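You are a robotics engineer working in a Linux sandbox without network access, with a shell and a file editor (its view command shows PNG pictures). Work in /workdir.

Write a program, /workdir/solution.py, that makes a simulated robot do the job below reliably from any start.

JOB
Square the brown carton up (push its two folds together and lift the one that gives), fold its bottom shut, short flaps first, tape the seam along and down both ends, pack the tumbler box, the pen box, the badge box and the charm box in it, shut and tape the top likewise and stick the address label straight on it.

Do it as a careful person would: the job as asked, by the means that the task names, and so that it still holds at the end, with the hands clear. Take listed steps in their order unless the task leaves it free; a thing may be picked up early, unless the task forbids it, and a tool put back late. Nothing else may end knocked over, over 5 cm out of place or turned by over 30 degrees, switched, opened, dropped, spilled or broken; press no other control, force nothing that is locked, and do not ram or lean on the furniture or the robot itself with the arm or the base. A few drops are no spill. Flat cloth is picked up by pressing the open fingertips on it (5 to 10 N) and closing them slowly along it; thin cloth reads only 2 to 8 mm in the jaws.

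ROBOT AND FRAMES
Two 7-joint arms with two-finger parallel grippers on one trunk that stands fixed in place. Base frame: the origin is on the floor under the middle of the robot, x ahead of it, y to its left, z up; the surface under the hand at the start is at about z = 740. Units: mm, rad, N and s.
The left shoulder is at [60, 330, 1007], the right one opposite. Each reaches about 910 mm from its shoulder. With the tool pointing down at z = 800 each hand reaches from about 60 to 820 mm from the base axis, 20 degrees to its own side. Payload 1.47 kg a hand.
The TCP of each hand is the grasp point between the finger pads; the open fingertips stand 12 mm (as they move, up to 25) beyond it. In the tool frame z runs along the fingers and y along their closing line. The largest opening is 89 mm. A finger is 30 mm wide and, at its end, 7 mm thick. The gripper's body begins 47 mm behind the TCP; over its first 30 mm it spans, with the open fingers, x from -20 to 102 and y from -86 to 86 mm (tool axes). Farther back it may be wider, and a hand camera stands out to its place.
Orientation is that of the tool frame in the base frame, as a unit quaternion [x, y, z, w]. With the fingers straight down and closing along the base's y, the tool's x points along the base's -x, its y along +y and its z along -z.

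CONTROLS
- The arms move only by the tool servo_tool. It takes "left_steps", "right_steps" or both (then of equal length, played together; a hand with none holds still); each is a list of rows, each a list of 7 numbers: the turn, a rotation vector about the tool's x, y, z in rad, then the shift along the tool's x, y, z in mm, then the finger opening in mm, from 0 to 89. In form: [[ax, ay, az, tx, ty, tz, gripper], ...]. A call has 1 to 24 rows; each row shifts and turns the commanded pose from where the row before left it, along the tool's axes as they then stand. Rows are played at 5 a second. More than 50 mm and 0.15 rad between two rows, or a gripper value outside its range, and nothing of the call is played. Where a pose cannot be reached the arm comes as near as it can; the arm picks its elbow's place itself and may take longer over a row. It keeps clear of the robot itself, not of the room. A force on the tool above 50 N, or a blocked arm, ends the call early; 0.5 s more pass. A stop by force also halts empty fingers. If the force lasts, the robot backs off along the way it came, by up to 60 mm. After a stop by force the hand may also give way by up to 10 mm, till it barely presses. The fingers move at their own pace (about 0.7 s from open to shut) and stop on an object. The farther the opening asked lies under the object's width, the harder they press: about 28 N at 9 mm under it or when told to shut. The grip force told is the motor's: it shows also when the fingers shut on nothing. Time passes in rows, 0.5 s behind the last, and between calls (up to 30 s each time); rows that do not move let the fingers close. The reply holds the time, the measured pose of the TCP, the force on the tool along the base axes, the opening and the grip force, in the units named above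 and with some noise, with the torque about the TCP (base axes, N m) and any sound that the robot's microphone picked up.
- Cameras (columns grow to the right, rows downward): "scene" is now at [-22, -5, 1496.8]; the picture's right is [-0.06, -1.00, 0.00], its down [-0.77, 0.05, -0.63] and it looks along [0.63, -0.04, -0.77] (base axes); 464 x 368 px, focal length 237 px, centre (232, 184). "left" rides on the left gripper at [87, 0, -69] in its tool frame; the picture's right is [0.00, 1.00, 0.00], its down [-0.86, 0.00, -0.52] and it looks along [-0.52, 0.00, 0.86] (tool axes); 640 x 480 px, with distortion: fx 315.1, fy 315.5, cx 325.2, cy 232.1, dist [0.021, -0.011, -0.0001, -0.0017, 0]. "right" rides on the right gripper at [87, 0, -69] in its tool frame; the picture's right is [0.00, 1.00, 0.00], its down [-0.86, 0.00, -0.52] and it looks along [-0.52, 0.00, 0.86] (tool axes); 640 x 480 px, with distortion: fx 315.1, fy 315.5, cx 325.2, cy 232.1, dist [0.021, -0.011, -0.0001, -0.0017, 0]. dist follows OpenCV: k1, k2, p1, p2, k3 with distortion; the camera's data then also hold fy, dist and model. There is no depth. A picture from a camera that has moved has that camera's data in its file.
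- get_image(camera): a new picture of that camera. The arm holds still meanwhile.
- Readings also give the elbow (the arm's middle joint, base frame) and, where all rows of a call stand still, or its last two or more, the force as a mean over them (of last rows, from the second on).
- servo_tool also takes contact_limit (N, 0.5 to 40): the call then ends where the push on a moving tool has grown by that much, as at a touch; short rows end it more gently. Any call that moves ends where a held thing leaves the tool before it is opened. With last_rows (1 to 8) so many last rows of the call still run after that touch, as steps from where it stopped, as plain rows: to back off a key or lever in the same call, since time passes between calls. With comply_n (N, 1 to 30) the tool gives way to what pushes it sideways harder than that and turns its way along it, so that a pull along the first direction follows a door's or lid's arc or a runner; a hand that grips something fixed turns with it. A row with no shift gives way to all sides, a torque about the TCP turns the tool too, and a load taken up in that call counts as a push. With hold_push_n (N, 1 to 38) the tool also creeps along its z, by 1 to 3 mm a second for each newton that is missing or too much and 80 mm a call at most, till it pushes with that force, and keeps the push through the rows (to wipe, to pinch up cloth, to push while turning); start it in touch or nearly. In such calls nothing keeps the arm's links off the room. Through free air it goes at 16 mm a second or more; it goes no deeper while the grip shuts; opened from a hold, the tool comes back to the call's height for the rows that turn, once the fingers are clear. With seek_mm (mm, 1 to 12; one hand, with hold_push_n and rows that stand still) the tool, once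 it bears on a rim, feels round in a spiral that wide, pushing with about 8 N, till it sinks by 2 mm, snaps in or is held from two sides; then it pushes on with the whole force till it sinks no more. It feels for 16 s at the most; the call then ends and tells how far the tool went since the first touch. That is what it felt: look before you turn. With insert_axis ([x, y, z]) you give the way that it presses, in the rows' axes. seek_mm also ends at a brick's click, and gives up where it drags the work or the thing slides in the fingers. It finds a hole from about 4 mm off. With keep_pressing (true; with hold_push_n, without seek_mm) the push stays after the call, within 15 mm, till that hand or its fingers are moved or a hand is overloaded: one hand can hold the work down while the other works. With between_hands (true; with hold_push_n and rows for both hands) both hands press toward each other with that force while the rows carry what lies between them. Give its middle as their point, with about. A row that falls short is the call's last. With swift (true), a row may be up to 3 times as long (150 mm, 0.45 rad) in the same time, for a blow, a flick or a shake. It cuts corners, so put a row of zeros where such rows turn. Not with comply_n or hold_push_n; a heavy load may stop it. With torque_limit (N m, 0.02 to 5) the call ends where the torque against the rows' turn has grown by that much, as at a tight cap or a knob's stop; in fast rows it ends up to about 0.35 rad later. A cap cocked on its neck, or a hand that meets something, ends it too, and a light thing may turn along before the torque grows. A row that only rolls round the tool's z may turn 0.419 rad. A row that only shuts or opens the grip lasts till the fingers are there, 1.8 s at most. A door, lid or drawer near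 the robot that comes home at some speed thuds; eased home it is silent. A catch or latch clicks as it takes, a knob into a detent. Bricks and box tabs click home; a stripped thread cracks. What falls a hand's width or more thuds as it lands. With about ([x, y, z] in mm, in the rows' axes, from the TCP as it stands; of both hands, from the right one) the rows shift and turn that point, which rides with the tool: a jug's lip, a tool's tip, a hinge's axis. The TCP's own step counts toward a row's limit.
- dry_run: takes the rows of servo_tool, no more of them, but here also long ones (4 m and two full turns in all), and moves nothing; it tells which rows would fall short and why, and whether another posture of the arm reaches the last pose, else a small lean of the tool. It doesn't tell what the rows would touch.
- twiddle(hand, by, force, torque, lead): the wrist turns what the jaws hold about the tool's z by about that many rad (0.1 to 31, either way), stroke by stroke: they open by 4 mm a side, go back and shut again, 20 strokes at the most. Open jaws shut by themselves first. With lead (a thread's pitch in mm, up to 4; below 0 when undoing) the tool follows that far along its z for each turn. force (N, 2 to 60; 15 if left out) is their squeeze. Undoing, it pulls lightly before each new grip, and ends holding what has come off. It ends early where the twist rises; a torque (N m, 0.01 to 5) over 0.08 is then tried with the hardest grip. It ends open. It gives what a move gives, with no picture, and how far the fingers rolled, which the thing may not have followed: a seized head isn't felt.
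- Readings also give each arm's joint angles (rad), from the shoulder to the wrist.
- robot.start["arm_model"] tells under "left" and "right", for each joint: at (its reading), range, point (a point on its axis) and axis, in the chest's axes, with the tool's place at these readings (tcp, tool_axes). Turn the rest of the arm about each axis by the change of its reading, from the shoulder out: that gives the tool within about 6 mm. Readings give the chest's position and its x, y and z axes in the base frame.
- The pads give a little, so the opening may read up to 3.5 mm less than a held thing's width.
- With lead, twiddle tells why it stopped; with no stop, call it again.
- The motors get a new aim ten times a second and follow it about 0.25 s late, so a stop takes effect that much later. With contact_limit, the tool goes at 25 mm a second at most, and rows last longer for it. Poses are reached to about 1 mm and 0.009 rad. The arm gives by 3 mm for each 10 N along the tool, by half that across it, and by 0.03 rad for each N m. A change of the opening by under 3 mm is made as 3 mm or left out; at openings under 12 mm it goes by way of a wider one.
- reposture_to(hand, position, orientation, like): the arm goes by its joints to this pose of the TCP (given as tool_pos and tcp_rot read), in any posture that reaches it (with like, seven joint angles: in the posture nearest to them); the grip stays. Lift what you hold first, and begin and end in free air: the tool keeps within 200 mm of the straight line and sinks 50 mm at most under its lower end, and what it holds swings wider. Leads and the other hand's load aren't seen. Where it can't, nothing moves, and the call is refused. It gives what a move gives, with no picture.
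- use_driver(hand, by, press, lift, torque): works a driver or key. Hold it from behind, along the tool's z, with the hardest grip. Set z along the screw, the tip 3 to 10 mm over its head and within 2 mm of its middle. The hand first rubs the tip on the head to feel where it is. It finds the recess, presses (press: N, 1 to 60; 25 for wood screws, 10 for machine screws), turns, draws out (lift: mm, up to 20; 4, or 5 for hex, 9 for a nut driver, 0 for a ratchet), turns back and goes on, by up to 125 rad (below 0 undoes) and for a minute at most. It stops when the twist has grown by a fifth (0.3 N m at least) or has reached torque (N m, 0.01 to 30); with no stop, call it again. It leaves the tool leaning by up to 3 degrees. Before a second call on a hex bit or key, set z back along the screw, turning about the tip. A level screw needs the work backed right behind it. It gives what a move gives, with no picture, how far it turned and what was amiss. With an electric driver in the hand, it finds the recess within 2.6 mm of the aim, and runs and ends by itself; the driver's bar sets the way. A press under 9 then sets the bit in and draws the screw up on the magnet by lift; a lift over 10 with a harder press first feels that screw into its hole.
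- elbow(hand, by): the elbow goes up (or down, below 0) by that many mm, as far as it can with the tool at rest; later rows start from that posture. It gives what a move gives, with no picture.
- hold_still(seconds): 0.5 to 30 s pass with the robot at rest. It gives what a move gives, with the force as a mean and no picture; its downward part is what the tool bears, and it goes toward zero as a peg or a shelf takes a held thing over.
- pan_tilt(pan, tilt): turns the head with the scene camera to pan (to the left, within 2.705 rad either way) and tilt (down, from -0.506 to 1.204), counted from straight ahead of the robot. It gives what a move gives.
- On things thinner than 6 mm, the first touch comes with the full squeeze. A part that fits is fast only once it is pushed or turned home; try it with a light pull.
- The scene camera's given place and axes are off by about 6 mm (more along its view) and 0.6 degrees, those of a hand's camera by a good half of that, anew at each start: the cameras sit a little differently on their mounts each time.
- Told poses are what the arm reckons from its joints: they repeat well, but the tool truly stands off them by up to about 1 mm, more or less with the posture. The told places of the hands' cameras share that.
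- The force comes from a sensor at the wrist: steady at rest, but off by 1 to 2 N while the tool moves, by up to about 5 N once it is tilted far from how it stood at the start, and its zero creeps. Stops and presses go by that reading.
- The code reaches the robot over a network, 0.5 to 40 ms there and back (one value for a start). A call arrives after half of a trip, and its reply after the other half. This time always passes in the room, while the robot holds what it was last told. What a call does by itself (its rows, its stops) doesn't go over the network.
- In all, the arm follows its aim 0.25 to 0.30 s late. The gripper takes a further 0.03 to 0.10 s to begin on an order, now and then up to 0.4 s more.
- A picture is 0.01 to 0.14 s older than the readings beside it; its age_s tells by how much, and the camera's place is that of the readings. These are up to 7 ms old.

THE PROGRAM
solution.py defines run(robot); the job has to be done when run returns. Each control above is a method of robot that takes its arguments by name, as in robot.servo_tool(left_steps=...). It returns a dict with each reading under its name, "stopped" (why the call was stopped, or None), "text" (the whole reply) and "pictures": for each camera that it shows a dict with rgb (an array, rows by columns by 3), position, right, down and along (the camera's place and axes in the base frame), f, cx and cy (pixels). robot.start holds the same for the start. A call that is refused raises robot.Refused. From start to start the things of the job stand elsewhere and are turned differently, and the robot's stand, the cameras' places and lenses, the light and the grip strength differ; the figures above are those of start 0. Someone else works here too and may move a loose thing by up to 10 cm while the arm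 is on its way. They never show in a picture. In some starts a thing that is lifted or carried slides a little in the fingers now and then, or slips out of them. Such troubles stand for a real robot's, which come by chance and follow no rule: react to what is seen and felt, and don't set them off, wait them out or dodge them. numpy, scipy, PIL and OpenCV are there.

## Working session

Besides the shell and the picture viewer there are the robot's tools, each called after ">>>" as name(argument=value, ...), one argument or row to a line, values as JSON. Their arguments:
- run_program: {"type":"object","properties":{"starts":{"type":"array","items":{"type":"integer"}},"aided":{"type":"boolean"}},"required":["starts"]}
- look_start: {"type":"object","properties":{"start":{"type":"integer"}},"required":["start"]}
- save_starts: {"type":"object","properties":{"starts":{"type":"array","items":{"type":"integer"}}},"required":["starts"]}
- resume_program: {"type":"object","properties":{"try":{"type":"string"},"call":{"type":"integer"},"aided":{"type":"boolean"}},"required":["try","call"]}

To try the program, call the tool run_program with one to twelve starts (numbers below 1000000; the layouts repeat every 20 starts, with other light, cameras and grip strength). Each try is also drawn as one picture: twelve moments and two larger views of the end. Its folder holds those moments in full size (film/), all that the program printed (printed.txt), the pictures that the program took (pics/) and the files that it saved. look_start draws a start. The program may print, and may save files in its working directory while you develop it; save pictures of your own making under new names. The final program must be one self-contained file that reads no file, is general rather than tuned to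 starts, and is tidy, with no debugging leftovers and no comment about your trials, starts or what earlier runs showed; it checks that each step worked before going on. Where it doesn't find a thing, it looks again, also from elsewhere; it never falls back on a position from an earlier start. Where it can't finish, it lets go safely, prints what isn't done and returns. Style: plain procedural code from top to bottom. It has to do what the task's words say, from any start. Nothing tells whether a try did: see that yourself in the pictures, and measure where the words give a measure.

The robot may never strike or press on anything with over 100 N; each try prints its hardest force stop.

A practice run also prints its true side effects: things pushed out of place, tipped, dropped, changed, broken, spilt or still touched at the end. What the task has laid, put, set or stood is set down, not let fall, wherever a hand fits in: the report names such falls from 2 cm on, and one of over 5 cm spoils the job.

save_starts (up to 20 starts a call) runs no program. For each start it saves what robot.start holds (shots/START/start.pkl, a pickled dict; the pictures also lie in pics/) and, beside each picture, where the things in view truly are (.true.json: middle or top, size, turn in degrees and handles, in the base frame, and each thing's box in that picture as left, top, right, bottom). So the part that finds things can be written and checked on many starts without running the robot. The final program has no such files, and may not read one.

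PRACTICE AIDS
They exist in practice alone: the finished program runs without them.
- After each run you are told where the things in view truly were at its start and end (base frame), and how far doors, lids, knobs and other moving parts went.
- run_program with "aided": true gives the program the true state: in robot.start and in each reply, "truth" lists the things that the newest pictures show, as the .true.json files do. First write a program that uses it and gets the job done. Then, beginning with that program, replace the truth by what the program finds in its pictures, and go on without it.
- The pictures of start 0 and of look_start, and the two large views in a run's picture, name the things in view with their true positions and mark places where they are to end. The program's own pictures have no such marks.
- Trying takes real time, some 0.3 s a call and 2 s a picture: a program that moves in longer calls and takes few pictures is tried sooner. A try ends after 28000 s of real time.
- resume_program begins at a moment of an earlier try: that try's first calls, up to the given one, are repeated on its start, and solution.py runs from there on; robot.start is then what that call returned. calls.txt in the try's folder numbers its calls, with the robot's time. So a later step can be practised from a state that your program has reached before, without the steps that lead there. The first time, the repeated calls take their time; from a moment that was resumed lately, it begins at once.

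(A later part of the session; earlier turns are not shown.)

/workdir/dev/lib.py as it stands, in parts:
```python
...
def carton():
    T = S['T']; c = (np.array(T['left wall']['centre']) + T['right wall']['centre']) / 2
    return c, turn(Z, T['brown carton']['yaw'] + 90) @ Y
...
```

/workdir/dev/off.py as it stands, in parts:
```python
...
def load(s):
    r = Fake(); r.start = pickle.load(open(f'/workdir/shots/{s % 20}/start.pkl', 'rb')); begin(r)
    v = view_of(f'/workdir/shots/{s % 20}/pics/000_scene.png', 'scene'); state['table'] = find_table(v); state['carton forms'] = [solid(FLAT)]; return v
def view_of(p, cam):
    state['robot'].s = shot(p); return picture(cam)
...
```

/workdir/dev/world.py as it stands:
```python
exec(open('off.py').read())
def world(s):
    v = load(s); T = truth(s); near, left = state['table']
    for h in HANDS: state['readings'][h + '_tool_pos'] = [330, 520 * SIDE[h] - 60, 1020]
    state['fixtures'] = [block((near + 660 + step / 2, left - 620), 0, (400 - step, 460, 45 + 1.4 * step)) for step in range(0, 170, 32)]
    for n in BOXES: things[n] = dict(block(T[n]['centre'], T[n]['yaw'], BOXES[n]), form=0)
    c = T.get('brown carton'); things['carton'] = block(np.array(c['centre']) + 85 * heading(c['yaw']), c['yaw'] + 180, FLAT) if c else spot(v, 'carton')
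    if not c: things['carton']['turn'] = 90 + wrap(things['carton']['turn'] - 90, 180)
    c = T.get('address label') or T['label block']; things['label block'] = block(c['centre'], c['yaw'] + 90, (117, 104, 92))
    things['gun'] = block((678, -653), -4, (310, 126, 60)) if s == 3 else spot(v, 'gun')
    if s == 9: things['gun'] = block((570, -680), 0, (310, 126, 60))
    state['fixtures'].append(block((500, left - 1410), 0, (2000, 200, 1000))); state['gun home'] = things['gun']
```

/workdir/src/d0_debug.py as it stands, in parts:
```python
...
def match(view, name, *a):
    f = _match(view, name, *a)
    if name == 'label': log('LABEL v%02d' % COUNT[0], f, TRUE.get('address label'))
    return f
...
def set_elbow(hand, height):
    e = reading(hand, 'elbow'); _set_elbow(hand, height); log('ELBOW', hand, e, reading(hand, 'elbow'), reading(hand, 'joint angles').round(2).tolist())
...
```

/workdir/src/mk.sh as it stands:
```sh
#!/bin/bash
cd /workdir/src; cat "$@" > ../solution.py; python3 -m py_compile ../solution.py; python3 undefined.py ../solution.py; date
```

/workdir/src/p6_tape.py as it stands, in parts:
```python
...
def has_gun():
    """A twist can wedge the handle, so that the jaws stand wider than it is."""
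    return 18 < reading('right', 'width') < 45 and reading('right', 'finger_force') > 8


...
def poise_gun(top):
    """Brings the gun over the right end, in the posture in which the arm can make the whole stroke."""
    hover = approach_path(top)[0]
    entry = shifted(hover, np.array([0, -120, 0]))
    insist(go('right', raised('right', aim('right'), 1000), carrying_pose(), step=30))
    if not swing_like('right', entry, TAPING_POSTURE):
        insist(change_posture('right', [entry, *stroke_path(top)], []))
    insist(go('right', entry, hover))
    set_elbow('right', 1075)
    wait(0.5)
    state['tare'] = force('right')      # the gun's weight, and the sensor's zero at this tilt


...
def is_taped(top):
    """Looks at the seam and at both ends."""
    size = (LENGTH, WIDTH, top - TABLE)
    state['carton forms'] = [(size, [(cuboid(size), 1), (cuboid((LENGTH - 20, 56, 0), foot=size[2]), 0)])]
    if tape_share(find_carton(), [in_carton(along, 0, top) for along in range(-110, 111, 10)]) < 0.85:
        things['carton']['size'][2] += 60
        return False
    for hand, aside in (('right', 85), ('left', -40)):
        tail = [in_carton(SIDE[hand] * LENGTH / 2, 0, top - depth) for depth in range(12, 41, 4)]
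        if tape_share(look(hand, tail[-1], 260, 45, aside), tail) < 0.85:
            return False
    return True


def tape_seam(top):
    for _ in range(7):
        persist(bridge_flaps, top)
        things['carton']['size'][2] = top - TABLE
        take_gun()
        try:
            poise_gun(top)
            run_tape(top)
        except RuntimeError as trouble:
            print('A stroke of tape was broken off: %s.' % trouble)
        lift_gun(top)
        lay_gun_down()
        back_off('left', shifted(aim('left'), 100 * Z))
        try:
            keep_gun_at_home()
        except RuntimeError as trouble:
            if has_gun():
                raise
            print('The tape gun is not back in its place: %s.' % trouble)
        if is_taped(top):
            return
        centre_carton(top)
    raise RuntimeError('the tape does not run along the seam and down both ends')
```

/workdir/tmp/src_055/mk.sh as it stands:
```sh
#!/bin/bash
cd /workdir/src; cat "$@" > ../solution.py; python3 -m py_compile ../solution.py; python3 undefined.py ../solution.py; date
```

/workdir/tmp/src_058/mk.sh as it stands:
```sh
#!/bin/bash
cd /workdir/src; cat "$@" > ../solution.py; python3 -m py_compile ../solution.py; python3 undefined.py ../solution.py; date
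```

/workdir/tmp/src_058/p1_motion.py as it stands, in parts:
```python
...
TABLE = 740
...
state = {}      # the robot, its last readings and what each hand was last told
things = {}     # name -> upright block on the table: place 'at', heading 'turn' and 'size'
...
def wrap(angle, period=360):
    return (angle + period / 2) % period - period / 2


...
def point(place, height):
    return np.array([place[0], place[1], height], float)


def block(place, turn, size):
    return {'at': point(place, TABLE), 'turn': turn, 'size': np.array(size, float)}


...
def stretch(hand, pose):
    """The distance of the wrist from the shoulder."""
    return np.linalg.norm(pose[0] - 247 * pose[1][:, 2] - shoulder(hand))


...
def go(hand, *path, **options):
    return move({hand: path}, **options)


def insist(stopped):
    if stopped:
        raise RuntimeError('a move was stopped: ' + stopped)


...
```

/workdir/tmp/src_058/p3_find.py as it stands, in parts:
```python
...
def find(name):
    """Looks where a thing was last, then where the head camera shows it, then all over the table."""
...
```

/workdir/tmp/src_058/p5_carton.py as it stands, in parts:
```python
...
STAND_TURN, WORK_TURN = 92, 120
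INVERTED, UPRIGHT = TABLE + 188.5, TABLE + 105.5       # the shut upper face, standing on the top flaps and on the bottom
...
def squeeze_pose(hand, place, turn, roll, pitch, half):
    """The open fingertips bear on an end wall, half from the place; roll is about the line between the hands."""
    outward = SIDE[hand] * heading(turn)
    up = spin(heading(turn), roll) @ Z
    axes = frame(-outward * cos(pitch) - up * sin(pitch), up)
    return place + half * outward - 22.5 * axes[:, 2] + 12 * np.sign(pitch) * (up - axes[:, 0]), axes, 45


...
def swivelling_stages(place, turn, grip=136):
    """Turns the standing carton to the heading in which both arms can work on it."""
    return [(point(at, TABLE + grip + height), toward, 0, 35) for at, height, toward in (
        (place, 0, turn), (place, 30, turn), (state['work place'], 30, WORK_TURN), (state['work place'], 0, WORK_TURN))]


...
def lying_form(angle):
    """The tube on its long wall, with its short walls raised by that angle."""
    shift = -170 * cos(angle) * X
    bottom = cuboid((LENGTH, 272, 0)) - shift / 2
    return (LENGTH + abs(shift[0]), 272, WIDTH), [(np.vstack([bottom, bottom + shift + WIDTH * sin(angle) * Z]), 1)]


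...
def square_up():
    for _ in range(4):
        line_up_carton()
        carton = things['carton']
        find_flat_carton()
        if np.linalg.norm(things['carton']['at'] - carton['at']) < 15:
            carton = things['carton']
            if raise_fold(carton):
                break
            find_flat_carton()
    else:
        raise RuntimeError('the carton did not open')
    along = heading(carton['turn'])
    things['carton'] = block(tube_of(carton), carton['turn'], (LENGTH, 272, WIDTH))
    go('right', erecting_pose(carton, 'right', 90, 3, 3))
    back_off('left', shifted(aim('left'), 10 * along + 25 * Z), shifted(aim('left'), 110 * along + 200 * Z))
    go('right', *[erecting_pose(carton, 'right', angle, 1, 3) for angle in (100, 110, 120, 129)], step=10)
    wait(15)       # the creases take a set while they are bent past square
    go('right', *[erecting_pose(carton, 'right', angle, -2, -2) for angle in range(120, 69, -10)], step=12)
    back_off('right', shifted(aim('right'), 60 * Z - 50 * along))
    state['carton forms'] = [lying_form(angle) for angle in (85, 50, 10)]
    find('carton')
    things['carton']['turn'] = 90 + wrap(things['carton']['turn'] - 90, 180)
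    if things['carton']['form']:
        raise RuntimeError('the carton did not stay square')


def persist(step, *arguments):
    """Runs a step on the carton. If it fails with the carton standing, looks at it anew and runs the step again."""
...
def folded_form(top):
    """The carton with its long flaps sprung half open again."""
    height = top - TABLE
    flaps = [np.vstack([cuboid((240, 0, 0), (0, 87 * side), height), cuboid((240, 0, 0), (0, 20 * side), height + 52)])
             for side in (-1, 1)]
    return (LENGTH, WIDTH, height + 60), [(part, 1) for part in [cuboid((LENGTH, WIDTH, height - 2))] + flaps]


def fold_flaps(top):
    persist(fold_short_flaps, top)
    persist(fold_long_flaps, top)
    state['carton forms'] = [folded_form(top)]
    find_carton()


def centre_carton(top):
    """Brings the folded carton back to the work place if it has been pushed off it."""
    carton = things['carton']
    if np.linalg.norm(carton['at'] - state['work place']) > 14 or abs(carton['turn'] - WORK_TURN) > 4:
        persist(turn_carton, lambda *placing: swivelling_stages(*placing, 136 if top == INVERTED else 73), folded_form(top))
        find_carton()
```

```bash
cd /workdir/runs; grep -v "bear_down" 058_start128/log.txt | awk '($1>=570 && $1<=592) || ($1>=638 && $1<=708)' | cut -c1-170 | head -70
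```

```text
570 travel<look r [ 490 -482 1032] F[-0.2 -0.5 -1.1] w88.8  
570 SPOT v29 gun [ 535.3 -499.5] 13.2 form 0 clear 
576 SWING right [-0.3 -0.4 -0.   2.4 -0.   0.7  0. ] [-0.7 -0.4  0.   2.5  0.9  0.6  1.8] True
577 travel<take_gun r [ 482 -530  912] F[ 0.2 -1.8 -0.6] w55.5  
578 take_gun<tape_seam r [ 482 -530  827] F[-0.1 -1.8 -0.3] w55.5  
581 take_gun<tape_seam r [ 495 -526  772] F[-0.7 -2.   0. ] w55.5  
582 set_jaws<take_gun r [ 495 -526  772] F[-0.1 -0.7 -0.4] w22.0  
584 take_gun<tape_seam r [ 495 -526  822] F[ 0.2 -1.6 -4.5] w22.0  
584 == poise_gun 928.5
587 poise_gun<tape_seam r [ 477 -543 1010] F[ 0.1 -1.8 -0.7] w0.0 g22 : thud STOP stopped in row 8 (right hand): the held thing left the tool; the commanded pose is now t
587 RAISED poise_gun RuntimeError('a move was stopped: stopped in row 8 (right hand): the held thing left the tool; the commanded pose is now the measured one') 
587 == lift_gun 928.5
587 == lay_gun_down
588 set_jaws<release r [ 478 -543 1010] F[ 0.2 -1.5 -0.8] w56.0 g0  
589 back_off<lay_gun_down r [ 464 -545 1023] F[-0.1 -1.4 -0.8] w56.0  
590 back_off<lay_gun_down r [ 464 -545 1023] F[ 0.1 -1.4 -0.8] w56.0  
591 RESUMED stopped in row 4 (left hand): the held thing left the tool; the comman [ 0.9 -1.   0.3]
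638 travel<look r [ 513 -549 1032] F[-0.4 -0.7 -1.3] w88.8  
638 SPOT v35 gun [ 556.9 -569.2] 1.0 form 1 clear true [557.0, -572.0, 767.0] 0.0
638 == turn_gun_round
646 travel<turn_gun_round r [ 373 -556  857] F[-0.4 -1.3 -0.7] w55.5  
648 turn_gun_round<take_gun r [ 406 -554  808] F[-0.4 -1.2 -0.9] w55.5  
650 turn_gun_round<take_gun r [ 434 -554  773] F[-0.4 -1.1 -0.6] w55.5  
651 set_jaws<turn_gun_round r [ 434 -554  773] F[-0.7 -1.2 -0.6] w22.0  
651 == flip_gun -1
658 flip_gun<turn_gun_round r [ 436 -552 1079] F[ 0.1 -1.4 -5.1] w22.0 g28  
662 travel<flip_gun r [ 659 -579 1074] F[ 0.1 -2.  -0.5] w0.0 g22 : thud STOP stopped in row 19 (right hand): the held thing left the tool; the commanded pose is now the 
663 set_jaws<release r [ 659 -579 1074] F[ 0.3 -1.9 -0.5] w56.0  
665 back_off<turn_gun_round r [ 561 -559 1119] F[ 0.1 -2.1 -0.5] w56.0  
667 travel<look r [ 514 -550 1032] F[-0.2 -0.2 -1.2] w88.8  
667 SPOT v37 gun [ 680.2 -334.1] 76.3 form 1 clear true [685.0, -338.0, 767.0] 76.0
673 travel<look r [ 630 -335 1032] F[-0.4 -0.7 -0.6] w88.8  
673 SPOT v38 gun [ 679.8 -336.4] 76.4 form 1 clear true [685.0, -338.0, 767.0] 76.0
673 == turn_gun_round
680 travel<turn_gun_round r [ 622 -510  858] F[-0.1 -1.4 -0.1] w56.0  
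682 turn_gun_round<take_gun r [ 629 -481  807] F[-0.4 -1.6  0.3] w56.0  
685 turn_gun_round<take_gun r [ 636 -452  772] F[-0.4 -1.5  0.2] w56.0  
686 set_jaws<turn_gun_round r [ 636 -453  772] F[ 0.4 -2.1  0.3] w22.0  
686 == flip_gun -1
692 flip_gun<turn_gun_round r [ 636 -452 1078] F[-0.4 -1.4 -4.2] w22.0 g28  
696 travel<flip_gun r [ 675 -526 1229] F[-0.4 -1.5 -0.8] w0.0 g23 : thud STOP stopped in row 18 (right hand): the held thing left the tool; the commanded pose is now the 
698 set_jaws<release r [ 675 -526 1230] F[-0.4 -1.3 -0.4] w56.0  
700 back_off<turn_gun_round r [ 601 -524 1311] F[-0.3 -1.4 -0.5] w56.0  
702 travel<look r [ 513 -550 1032] F[-0.3 -0.2 -0.7] w88.8  
702 SPOT v40 gun [ 799.3 -360.9] 307.4 form 1 UNCLEAR true [794.0, -367.0, 767.0] -57.0
708 travel<look r [ 747 -361 1033] F[-0.5 -0.7 -0.8] w88.8  
708 SPOT v41 gun [ 798.2 -366.5] 303.9 form 1 clear true [795.0, -367.0, 767.0] -57.0
708 == turn_gun_round
708 == slide gun 10
708 RAISED slide RuntimeError('the gun cannot be reached or has no free place') 
708 RAISED turn_gun_round RuntimeError('the gun cannot be reached or has no free place') 
708 RAISED take_gun RuntimeError('the gun cannot be reached or has no free place') 
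708 RAISED keep_gun_at_home RuntimeError('the gun cannot be reached or has no free place') 
708 == is_taped 928.5
```

```bash
cd /workdir/runs; for d in 046* 050* 058*; do grep -A12 "== is_taped" $d/log.txt | grep "SPOT.* carton" | awk -v d=$d '{printf "%s %s %s %s %s | ", d, $5,$6,$7,$8}'; done 2>/dev/null | tr '|' '\n' | sed 's/\[//; s/\]//' | awk 'NF>3{printf "%s:%s,%s,%s  ", substr($1,10),$2,$3,$4}'; echo; grep -h "" 058_start124/log.txt | grep -n "SPOT.*carton" | tail -8 | cut -c1-120
```

```text
100:513.7,-244.3,119.8  101:500.8,-215.3,122.0  101:495.1,-215.9,120.5  102:477.5,-206.8,121.3  103:508.2,-236.1,122.4  103:500.7,-235.5,118.8  104:504.1,-232.6,118.4  104:494.3,-236.3,119.2  105:460.1,-199.7,118.4  106:528.3,-232.7,118.7  107:513.7,-235.3,122.8  107:495.3,-237.5,120.7  108:519.5,-220.2,120.5  108:506.4,-218.1,119.4  111:474.8,-235.9,120.1  111:469.,-235.5,119.0  112:505.5,-236.1,121.4  112:497.1,-237.8,120.9  102:490.8,-237.9,120.5  102:479.8,-236.3,120.4  103:504.9,-238.1,121.4  103:500.9,-235.4,119.2  105:546.4,-183.1,-34.1  105:547.5,-183.5,146.3  106:540.6,-237.3,124.4  106:542.7,-242.1,124.4  106:545.2,-246.3,124.3  109:425.1,-169.9,77.4  109:425.4,-169.9,77.1  109:425.9,-175.2,76.4  109:426.2,-175.7,76.6  113:506.4,-237.3,120.2  114:484.8,-237.9,27.3  114:531.,-246.7,119.0  114:517.9,-235.6,120.7  115:513.5,-242.2,120.7  115:468.9,-257.6,119.9  116:504.2,-234.2,120.1  116:495.1,-236.1,118.5  117:505.5,-235.7,121.7  117:504.9,-235.8,121.4  118:569.9,-112.8,135.4  118:569.1,-114.1,135.4  118:571.9,-116.2,-44.7  118:574.8,-118.7,135.0  120:509.2,-233.4,121.4  120:502.,-229.7,119.4  121:541.6,-210.1,135.6  122:478.2,-200.8,122.1  122:467.,-200.7,120.1  122:470.8,-201.4,122.2  123:509.2,-245.3,118.8  123:499.8,-234.7,119.4  123:540.9,-235.7,137.3  123:539.8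,-235.4,-43.0  124:534.1,-233.4,132.4  125:522.6,-187.9,133.7  126:564.7,-186.9,134.6  127:537.7,-229.4,133.7  128:514.3,-209.2,118.6  128:516.,-214.,118.8  128:505.3,-208.6,119.4  130:500.,-234.9,117.8  131:525.4,-230.4,137.6  131:525.2,-229.5,-42.2  
41:80 SPOT v07 carton [ 519.2 -424.8] 79.4 form 0 clear true [ 521.5 -421.   828.5] 80.0 kbf=0 ktf=0 kw=95 lbf=-0 ltf=-0
67:140 SPOT v08 carton [ 505.3 -233.2] 118.5 form 0 clear true [ 504. -231.  876.] 118.0 kbf=0 kw=90 fbf=0 ftf=0 lbf=0 l
70:143 SPOT v09 carton [ 507.  -230.8] -61.5 form 0 clear true [ 504. -231.  876.] 118.0 kbf=0 kw=90 fbf=0 ftf=0 lbf=0 l
72:150 SPOT v10 carton [ 502.3 -231.6] 118.7 form 0 clear true [ 504. -231.  876.] 118.0 kbf=0 ktf=1 kw=90 fbf=0 lbf=0 l
100:235 SPOT v11 carton [ 502.2 -227.7] -60.7 form 0 clear true [ 505.5 -231.   876. ] 119.0 kbf=50 kw=90 fbf=50 ftf=1 l
221:397 SPOT v15 carton [ 534.1 -233.4] 132.4 form 0 clear true [ 536. -235.  876.] 132.0 kbf=90 kw=90 fbf=90 ftf=1 lbf=
260:502 SPOT v18 carton [ 534.  -233.9] 131.8 form 0 clear true [ 536. -235.  876.] 132.0 kbf=90 ktf=-0 kw=90 fbf=90 lbf
287:599 SPOT v19 carton [ 533.7 -234.1] 132.4 form 0 clear true [ 536. -235.  876.] 132.0 kbf=90 ktf=-0 kw=90 fbf=90 lbf
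```

```bash
cd /workdir/src; python3 - <<'E'
s=open('p6_tape.py').read()
s=s.replace("""        if is_taped(top):
            return
        centre_carton(top)
""","""        taped = is_taped(top)
        centre_carton(top)
        if taped:
            return
""")
s=s.replace("""        things['carton']['size'][2] += 60
        return False
""","""        state['carton forms'] = [folded_form(top)]
        things['carton']['size'][2] += 60
        return False
""")
s=s.replace("""    insist(go('right', entry, hover))
    set_elbow('right', 1075)
""","""    insist(go('right', entry, hover))
    if not has_gun():
        raise RuntimeError('the gun has slipped from the hand')
    set_elbow('right', 1075)
""")
open('p6_tape.py','w').write(s)
s=open('p5_carton.py').read()
s=s.replace("""    return [(point(at, TABLE + grip + height), toward, 0, 35) for at, height, toward in (
""","""    pitch = 35 if stretch('right', squeeze_pose('right', point(place, TABLE + grip + 15), turn, 0, 35, 150)) < 700 else 55
    return [(point(at, TABLE + grip + height), toward, 0, pitch) for at, height, toward in (
""")
s=s.replace("""> 14 or abs(carton['turn'] - WORK_TURN) > 4:
        persist(turn_carton, lambda *placing: swivelling_stages(*placing, 136 if top == INVERTED else 73), folded_form(top))
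""","""> 20 or abs(carton['turn'] - WORK_TURN) > 5:
        persist(turn_carton, lambda *placing: swivelling_stages(*placing, 136 if top == INVERTED else 73), state['carton forms'][0])
""")
s=s.replace("""    find('carton')
    things['carton']['turn'] = 90 + wrap(things['carton']['turn'] - 90, 180)
    if things['carton']['form']:
        raise RuntimeError('the carton did not stay square')
""","""    view, (sizes, shapes) = find('carton'), zip(*state['carton forms'])
    found = match(view, 'carton', shapes, things['carton']['at'], [carton['turn']])
    if found['shape']:
        raise RuntimeError('the carton did not stay square')
    things['carton'] = block(found['at'], found['turn'], sizes[0])
""")
open('p5_carton.py','w').write(s)
E
grep -n "SPOT" ../runs/058_start129/log.txt | tail -4 | cut -c1-200; cat ../dev/off.py | head -40; cat ../dev/all.sh
```

```text
24:27 SPOT v07 charm box [779.5  36.3] -15.1 form 0 clear true [777.0, 31.0, 752.0] -15.0
26:29 SPOT v08 charm box [779.5  35.7] -15.1 form 0 clear true [777.0, 31.0, 752.0] -15.0
30:34 SPOT v09 carton [ 501.7 -326.1] 104.7 form 0 clear 
46:89 SPOT v10 carton [ 562.2 -419.1] 15.1 form 1 clear true [ 532.5 -424.5  829. ] 105.0 kbf=0 ktf=0 kw=92 lbf=0 ltf=0 lw=88 rbf=0 rtf=0 rw=88
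import json, glob, sys, time, pickle, os
for f in sorted(glob.glob('/workdir/src/p[1-8]_*.py')): exec(open(f).read())
np.set_printoptions(precision=1, suppress=True, linewidth=200)
def shot(p):
    c = json.load(open(p[:-4] + '.json')); c['rgb'] = cv2.imread(p)[..., ::-1].copy(); return c
class Fake:
    def get_image(self, camera): return {'pictures': {camera: self.s}}
def load(s):
    r = Fake(); r.start = pickle.load(open(f'/workdir/shots/{s % 20}/start.pkl', 'rb')); begin(r)
    v = view_of(f'/workdir/shots/{s % 20}/pics/000_scene.png', 'scene'); state['table'] = find_table(v); state['carton forms'] = [solid(FLAT)]; return v
def view_of(p, cam):
    state['robot'].s = shot(p); return picture(cam)
def hand_from_camera(p, hand):
    c = shot(p); C = np.column_stack([[0, 1, 0], [-0.8554, 0, -0.518], [-0.518, 0, 0.8554]])
    R = np.column_stack([c['right'], c['down'], c['along']]) @ C.T
    state['readings'][hand + '_tool_pos'] = c['position'] - R @ CAMERA_AT; state['readings'][hand + '_tcp_rot'] = Rotation.from_matrix(R).as_quat()
    state['readings'][HANDS[hand == 'left'] + '_tool_pos'] = [330, -520 * SIDE[hand] - 60, 1020]
def truth(s):
    return {t['name']: t for f in glob.glob('/workdir/shots/%d/pics/*.true.json' % s) for t in json.load(open(f))['things']}
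def overlay(v, shape, at, turn, im=None):
    if im is None: im = np.clip(cv2.cvtColor(cv2.merge([v['hue'], v['saturation'], v['value']]), cv2.COLOR_HSV2BGR) * 200, 0, 255).astype(np.uint8)
    m = silhouette(v, shape, at, turn); im[cv2.morphologyEx(m, cv2.MORPH_GRADIENT, np.ones((2, 2))) > 0] = (0, 0, 255); return im
#!/bin/bash
cd /workdir/dev; export OMP_NUM_THREADS=1; (python3 fake.py 0 1 2 3 4 5 6 7 8 9 > ../tmp/f0.txt 2>&1 &  python3 fake.py 10 11 12 13 14 15 16 17 18 19 > ../tmp/f1.txt 2>&1; wait); cat ../tmp/f0.txt ../tmp/f1.txt | sed 's/The carton is packed, taped and labelled./OK/; s/Not done.*//; s/the \(left\|right\) arm/\1/g; s/change_posture/cp/g' | grep -v "^   sim" | cut -c1-400
```

```bash
cd /workdir/dev; cat > t1.py <<'E'
exec(open('off.py').read())
load(129); v = view_of('/workdir/runs/058_start129/v10.png', 'right')
sizes, shapes = zip(*[lying_form(a) for a in (85, 50, 10)])
print(match(v, 'carton', shapes, point((562, -419), TABLE), [104.7]))
E
python3 t1.py; ./all.sh
```

```text
{'at': array([ 530.6, -422.5,  740. ]), 'turn': np.float64(106.21763259332468), 'shape': 0, 'sum': 63731.594628742896, 'whole': np.False_, 'seen': np.float32(0.88200456)}
0: r:bad Stopped: 'shape'. 
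1: Pl drag l:pen Pl Stopped: 'shape'. 
Pr    sim 109 cpu 23
2: Pl Stopped: 'shape'. 
3: Pr drag l:pen Pl Stopped: 'shape'. 
4: Stopped: 'shape'. 
5: drag Pr Stopped: 'shape'. 
6: l:pen Pl Stopped: 'shape'. 
7: Stopped: 'shape'. 
8: l:pen Stopped: 'shape'. 
9: Pr Stopped: 'shape'. 
10: l:pen Pl Stopped: 'shape'. 
11: Stopped: 'shape'. 
12: Pr r:cha Pr Pr Stopped: 'shape'. 
13: l:tum r:pen Stopped: 'shape'. 
14: Pl drag l:pen Pr Stopped: 'shape'. 
15: drag r:pen Pl Stopped: 'shape'. 
Pr    sim 110 cpu 9
16: l:bad Stopped: 'shape'. 
17: [cp<cp<travel: left fell short] Pl Stopped: 'shape'. 
18: drag l:pen Pr Stopped: 'shape'. 
19: Stopped: 'shape'. 
```

```bash
cd /workdir/dev; grep -n "match" fake.py | cut -c1-220
```

```text
68:def match(view, name, shapes, at, turns): return dict(at=at, turn=turns[0], seen=1)
86:    globals().update({n: REAL[n] for n in ('picture', 'spot', 'sample', 'coloured', 'match')}); world(s); globals().update({n: FAKE[n] for n in ('picture', 'spot', 'sample', 'coloured', 'match')}); t0 = time.time(); k
```

```bash
cd /workdir/dev; sed -i '68s/seen=1)/seen=1, shape=0)/' fake.py; ./all.sh; cd ../src; ./mk.sh p[1-8]_*.py d0_debug.py; rm -rf ../tmp/src_061; cp -r ../src ../tmp/src_061
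```

```text
0: r:bad Pl Pr Pl Pl Pr Pr Pr Pl l:tum r:tum r:pen r:bad r:cha Pr Pl Pr Pr Pr Pl Pl Pl Pl Pl OK
1: Pl drag l:pen Pl Pl Pr Pl Pr Pr Pl Pr Pr Pr Pl l:tum r:tum r:pen r:bad r:cha Pr Pl Pr Pl Pr Pr Pr Pl Pl Pl Pl Pl OK
2: Pl Pr Pl Pl Pr Pl Pl Pr Pr Pr Pl Pl l:tum Pl r:tum Pl l:pen r:pen r:bad r:cha Pr r:cha Pl Pr Pl Pr Pr Pr Pl Pl Pl OK
3: Pr drag l:pen Pl Pl Pr Pl Pr Pl Pr Pr Pr Pl l:pen l:tum Pl Pl r:tum r:pen r:bad r:cha r:cha Pl Pl Pr Pr Pr Pl Pl Pl Pl Pl OK
4: Pr Pr Pr Pl Pl Pr Pr Pr Pl r:tum l:pen Pl r:pen l:bad Pl Pl r:bad r:cha Pr Pl Pl Pr Pr Pr Pl Pl Pl OK
5: drag Pr Pl Pr Pr Pl Pl Pl Pr Pr Pr Pl l:tum r:tum r:pen r:bad l:cha Pl r:cha Pl Pl Pl Pl Pr Pr Pr Pl Pl OK
6: l:pen Pl Pl Pl Pr [travel<fold_long_flaps<persist: right fell short] Pr Pl Pl Pr Pr Pr Pl Pl l:tum r:tum r:pen r:bad Pr l:cha r:cha Pr Pl Pr Pl Pr Pr Pr [take_posture<take_label<stick_label: left fell short] Pl Pl Pl Pl OK
7: Pr Pl Pl Pr Pr Pr Pl l:tum Pl r:tum r:pen r:bad r:cha Pl Pl Pr Pr Pr Pl Pl Pl Pl OK
8: l:pen Pr Pl Pl Pl Pr Pr Pr Pl Pl l:tum r:tum Pl r:pen r:bad Pr r:cha Pr Pr Pl Pr Pr Pr [take_posture<take_label<stick_label: left fell short] Pl Pl Pl OK
9: Pr Pl Pr Pl Pl Pr Pl Pr Pr Pr Pl r:tum r:pen r:bad l:cha r:cha Pr Pl Pr Pr Pr Pl Pl Pl Pl Pl OK
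10: l:pen Pl Pl Pr Pl Pr Pl Pl Pr Pr Pr Pl Pl l:tum Pl r:tum r:pen r:bad r:cha Pr Pl Pl Pr Pr Pr Pl Pl Pl [cp<cp<travel: left fell short] Pl Pl OK
11: Pl Pr Pl Pr Pl Pr Pr Pr Pl Pl l:tum Pl r:tum r:pen l:bad r:bad Pr r:cha Pl Pl Pr Pr Pr Pl Pl Pl OK
12: Pr r:cha Pr Pr Pr Pr Pl Pl Pr Pr Pr Pl l:tum Pl Pl r:tum r:pen r:bad Pr r:cha Pl Pl Pr Pr Pr [take_posture<take_label<stick_label: left fell short] Pl Pl [cp<cp<travel: left fell short] Pl OK
13: l:tum r:pen Pl Pr Pr Pr Pl Pl Pr Pr Pr Pl r:tum r:pen r:bad r:cha Pl Pr Pr Pr Pl Pl Pl Pl Pl OK
14: Pl drag l:pen Pr Pl Pr [cp<cp<travel: right fell short] Pr Pl Pr Pr Pr Pl Pl l:tum r:tum Pl r:pen r:bad l:cha Pl Pl r:cha Pl Pl Pr Pr Pr Pl Pl Pl Pl Pl OK
15: drag r:pen Pl Pl Pr Pr Pr Pl Pr Pl Pl Pr Pr Pr Pl Pl l:tum Pl r:tum r:pen r:bad r:cha Pr Pl Pl Pr Pr Pr Pl Pl Pl Pl Pl OK
16: l:bad Pl Pr Pr Pl Pl Pr Pr Pr Pl l:tum r:tum r:pen r:bad r:cha Pr r:cha Pl Pr Pr Pr Pl Pl Pl Pl OK
17: [cp<cp<travel: left fell short] Pl Pl Pr Pr Pr Pl Pr Pr Pr Pl r:tum r:pen r:bad l:cha r:cha Pl Pl Pr Pr Pr Pl Pl Pl Pl OK
18: drag l:pen Pr Pl Pr Pl Pl Pr Pr Pl Pl Pr Pr Pr Pl Pl l:tum Pl r:tum l:pen r:pen l:bad r:bad r:cha Pr Pl Pr Pl Pr Pr Pr Pl Pl Pl Pl OK
19: Pl Pr Pr [cp<cp<travel: right fell short] Pr Pl Pr Pr Pr Pl l:tum Pl r:tum l:pen r:pen r:bad l:cha Pl r:cha Pl Pl Pr Pr Pr Pl Pl Pl Pl OK
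undefined Spy line 1988
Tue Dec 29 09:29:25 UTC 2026
```

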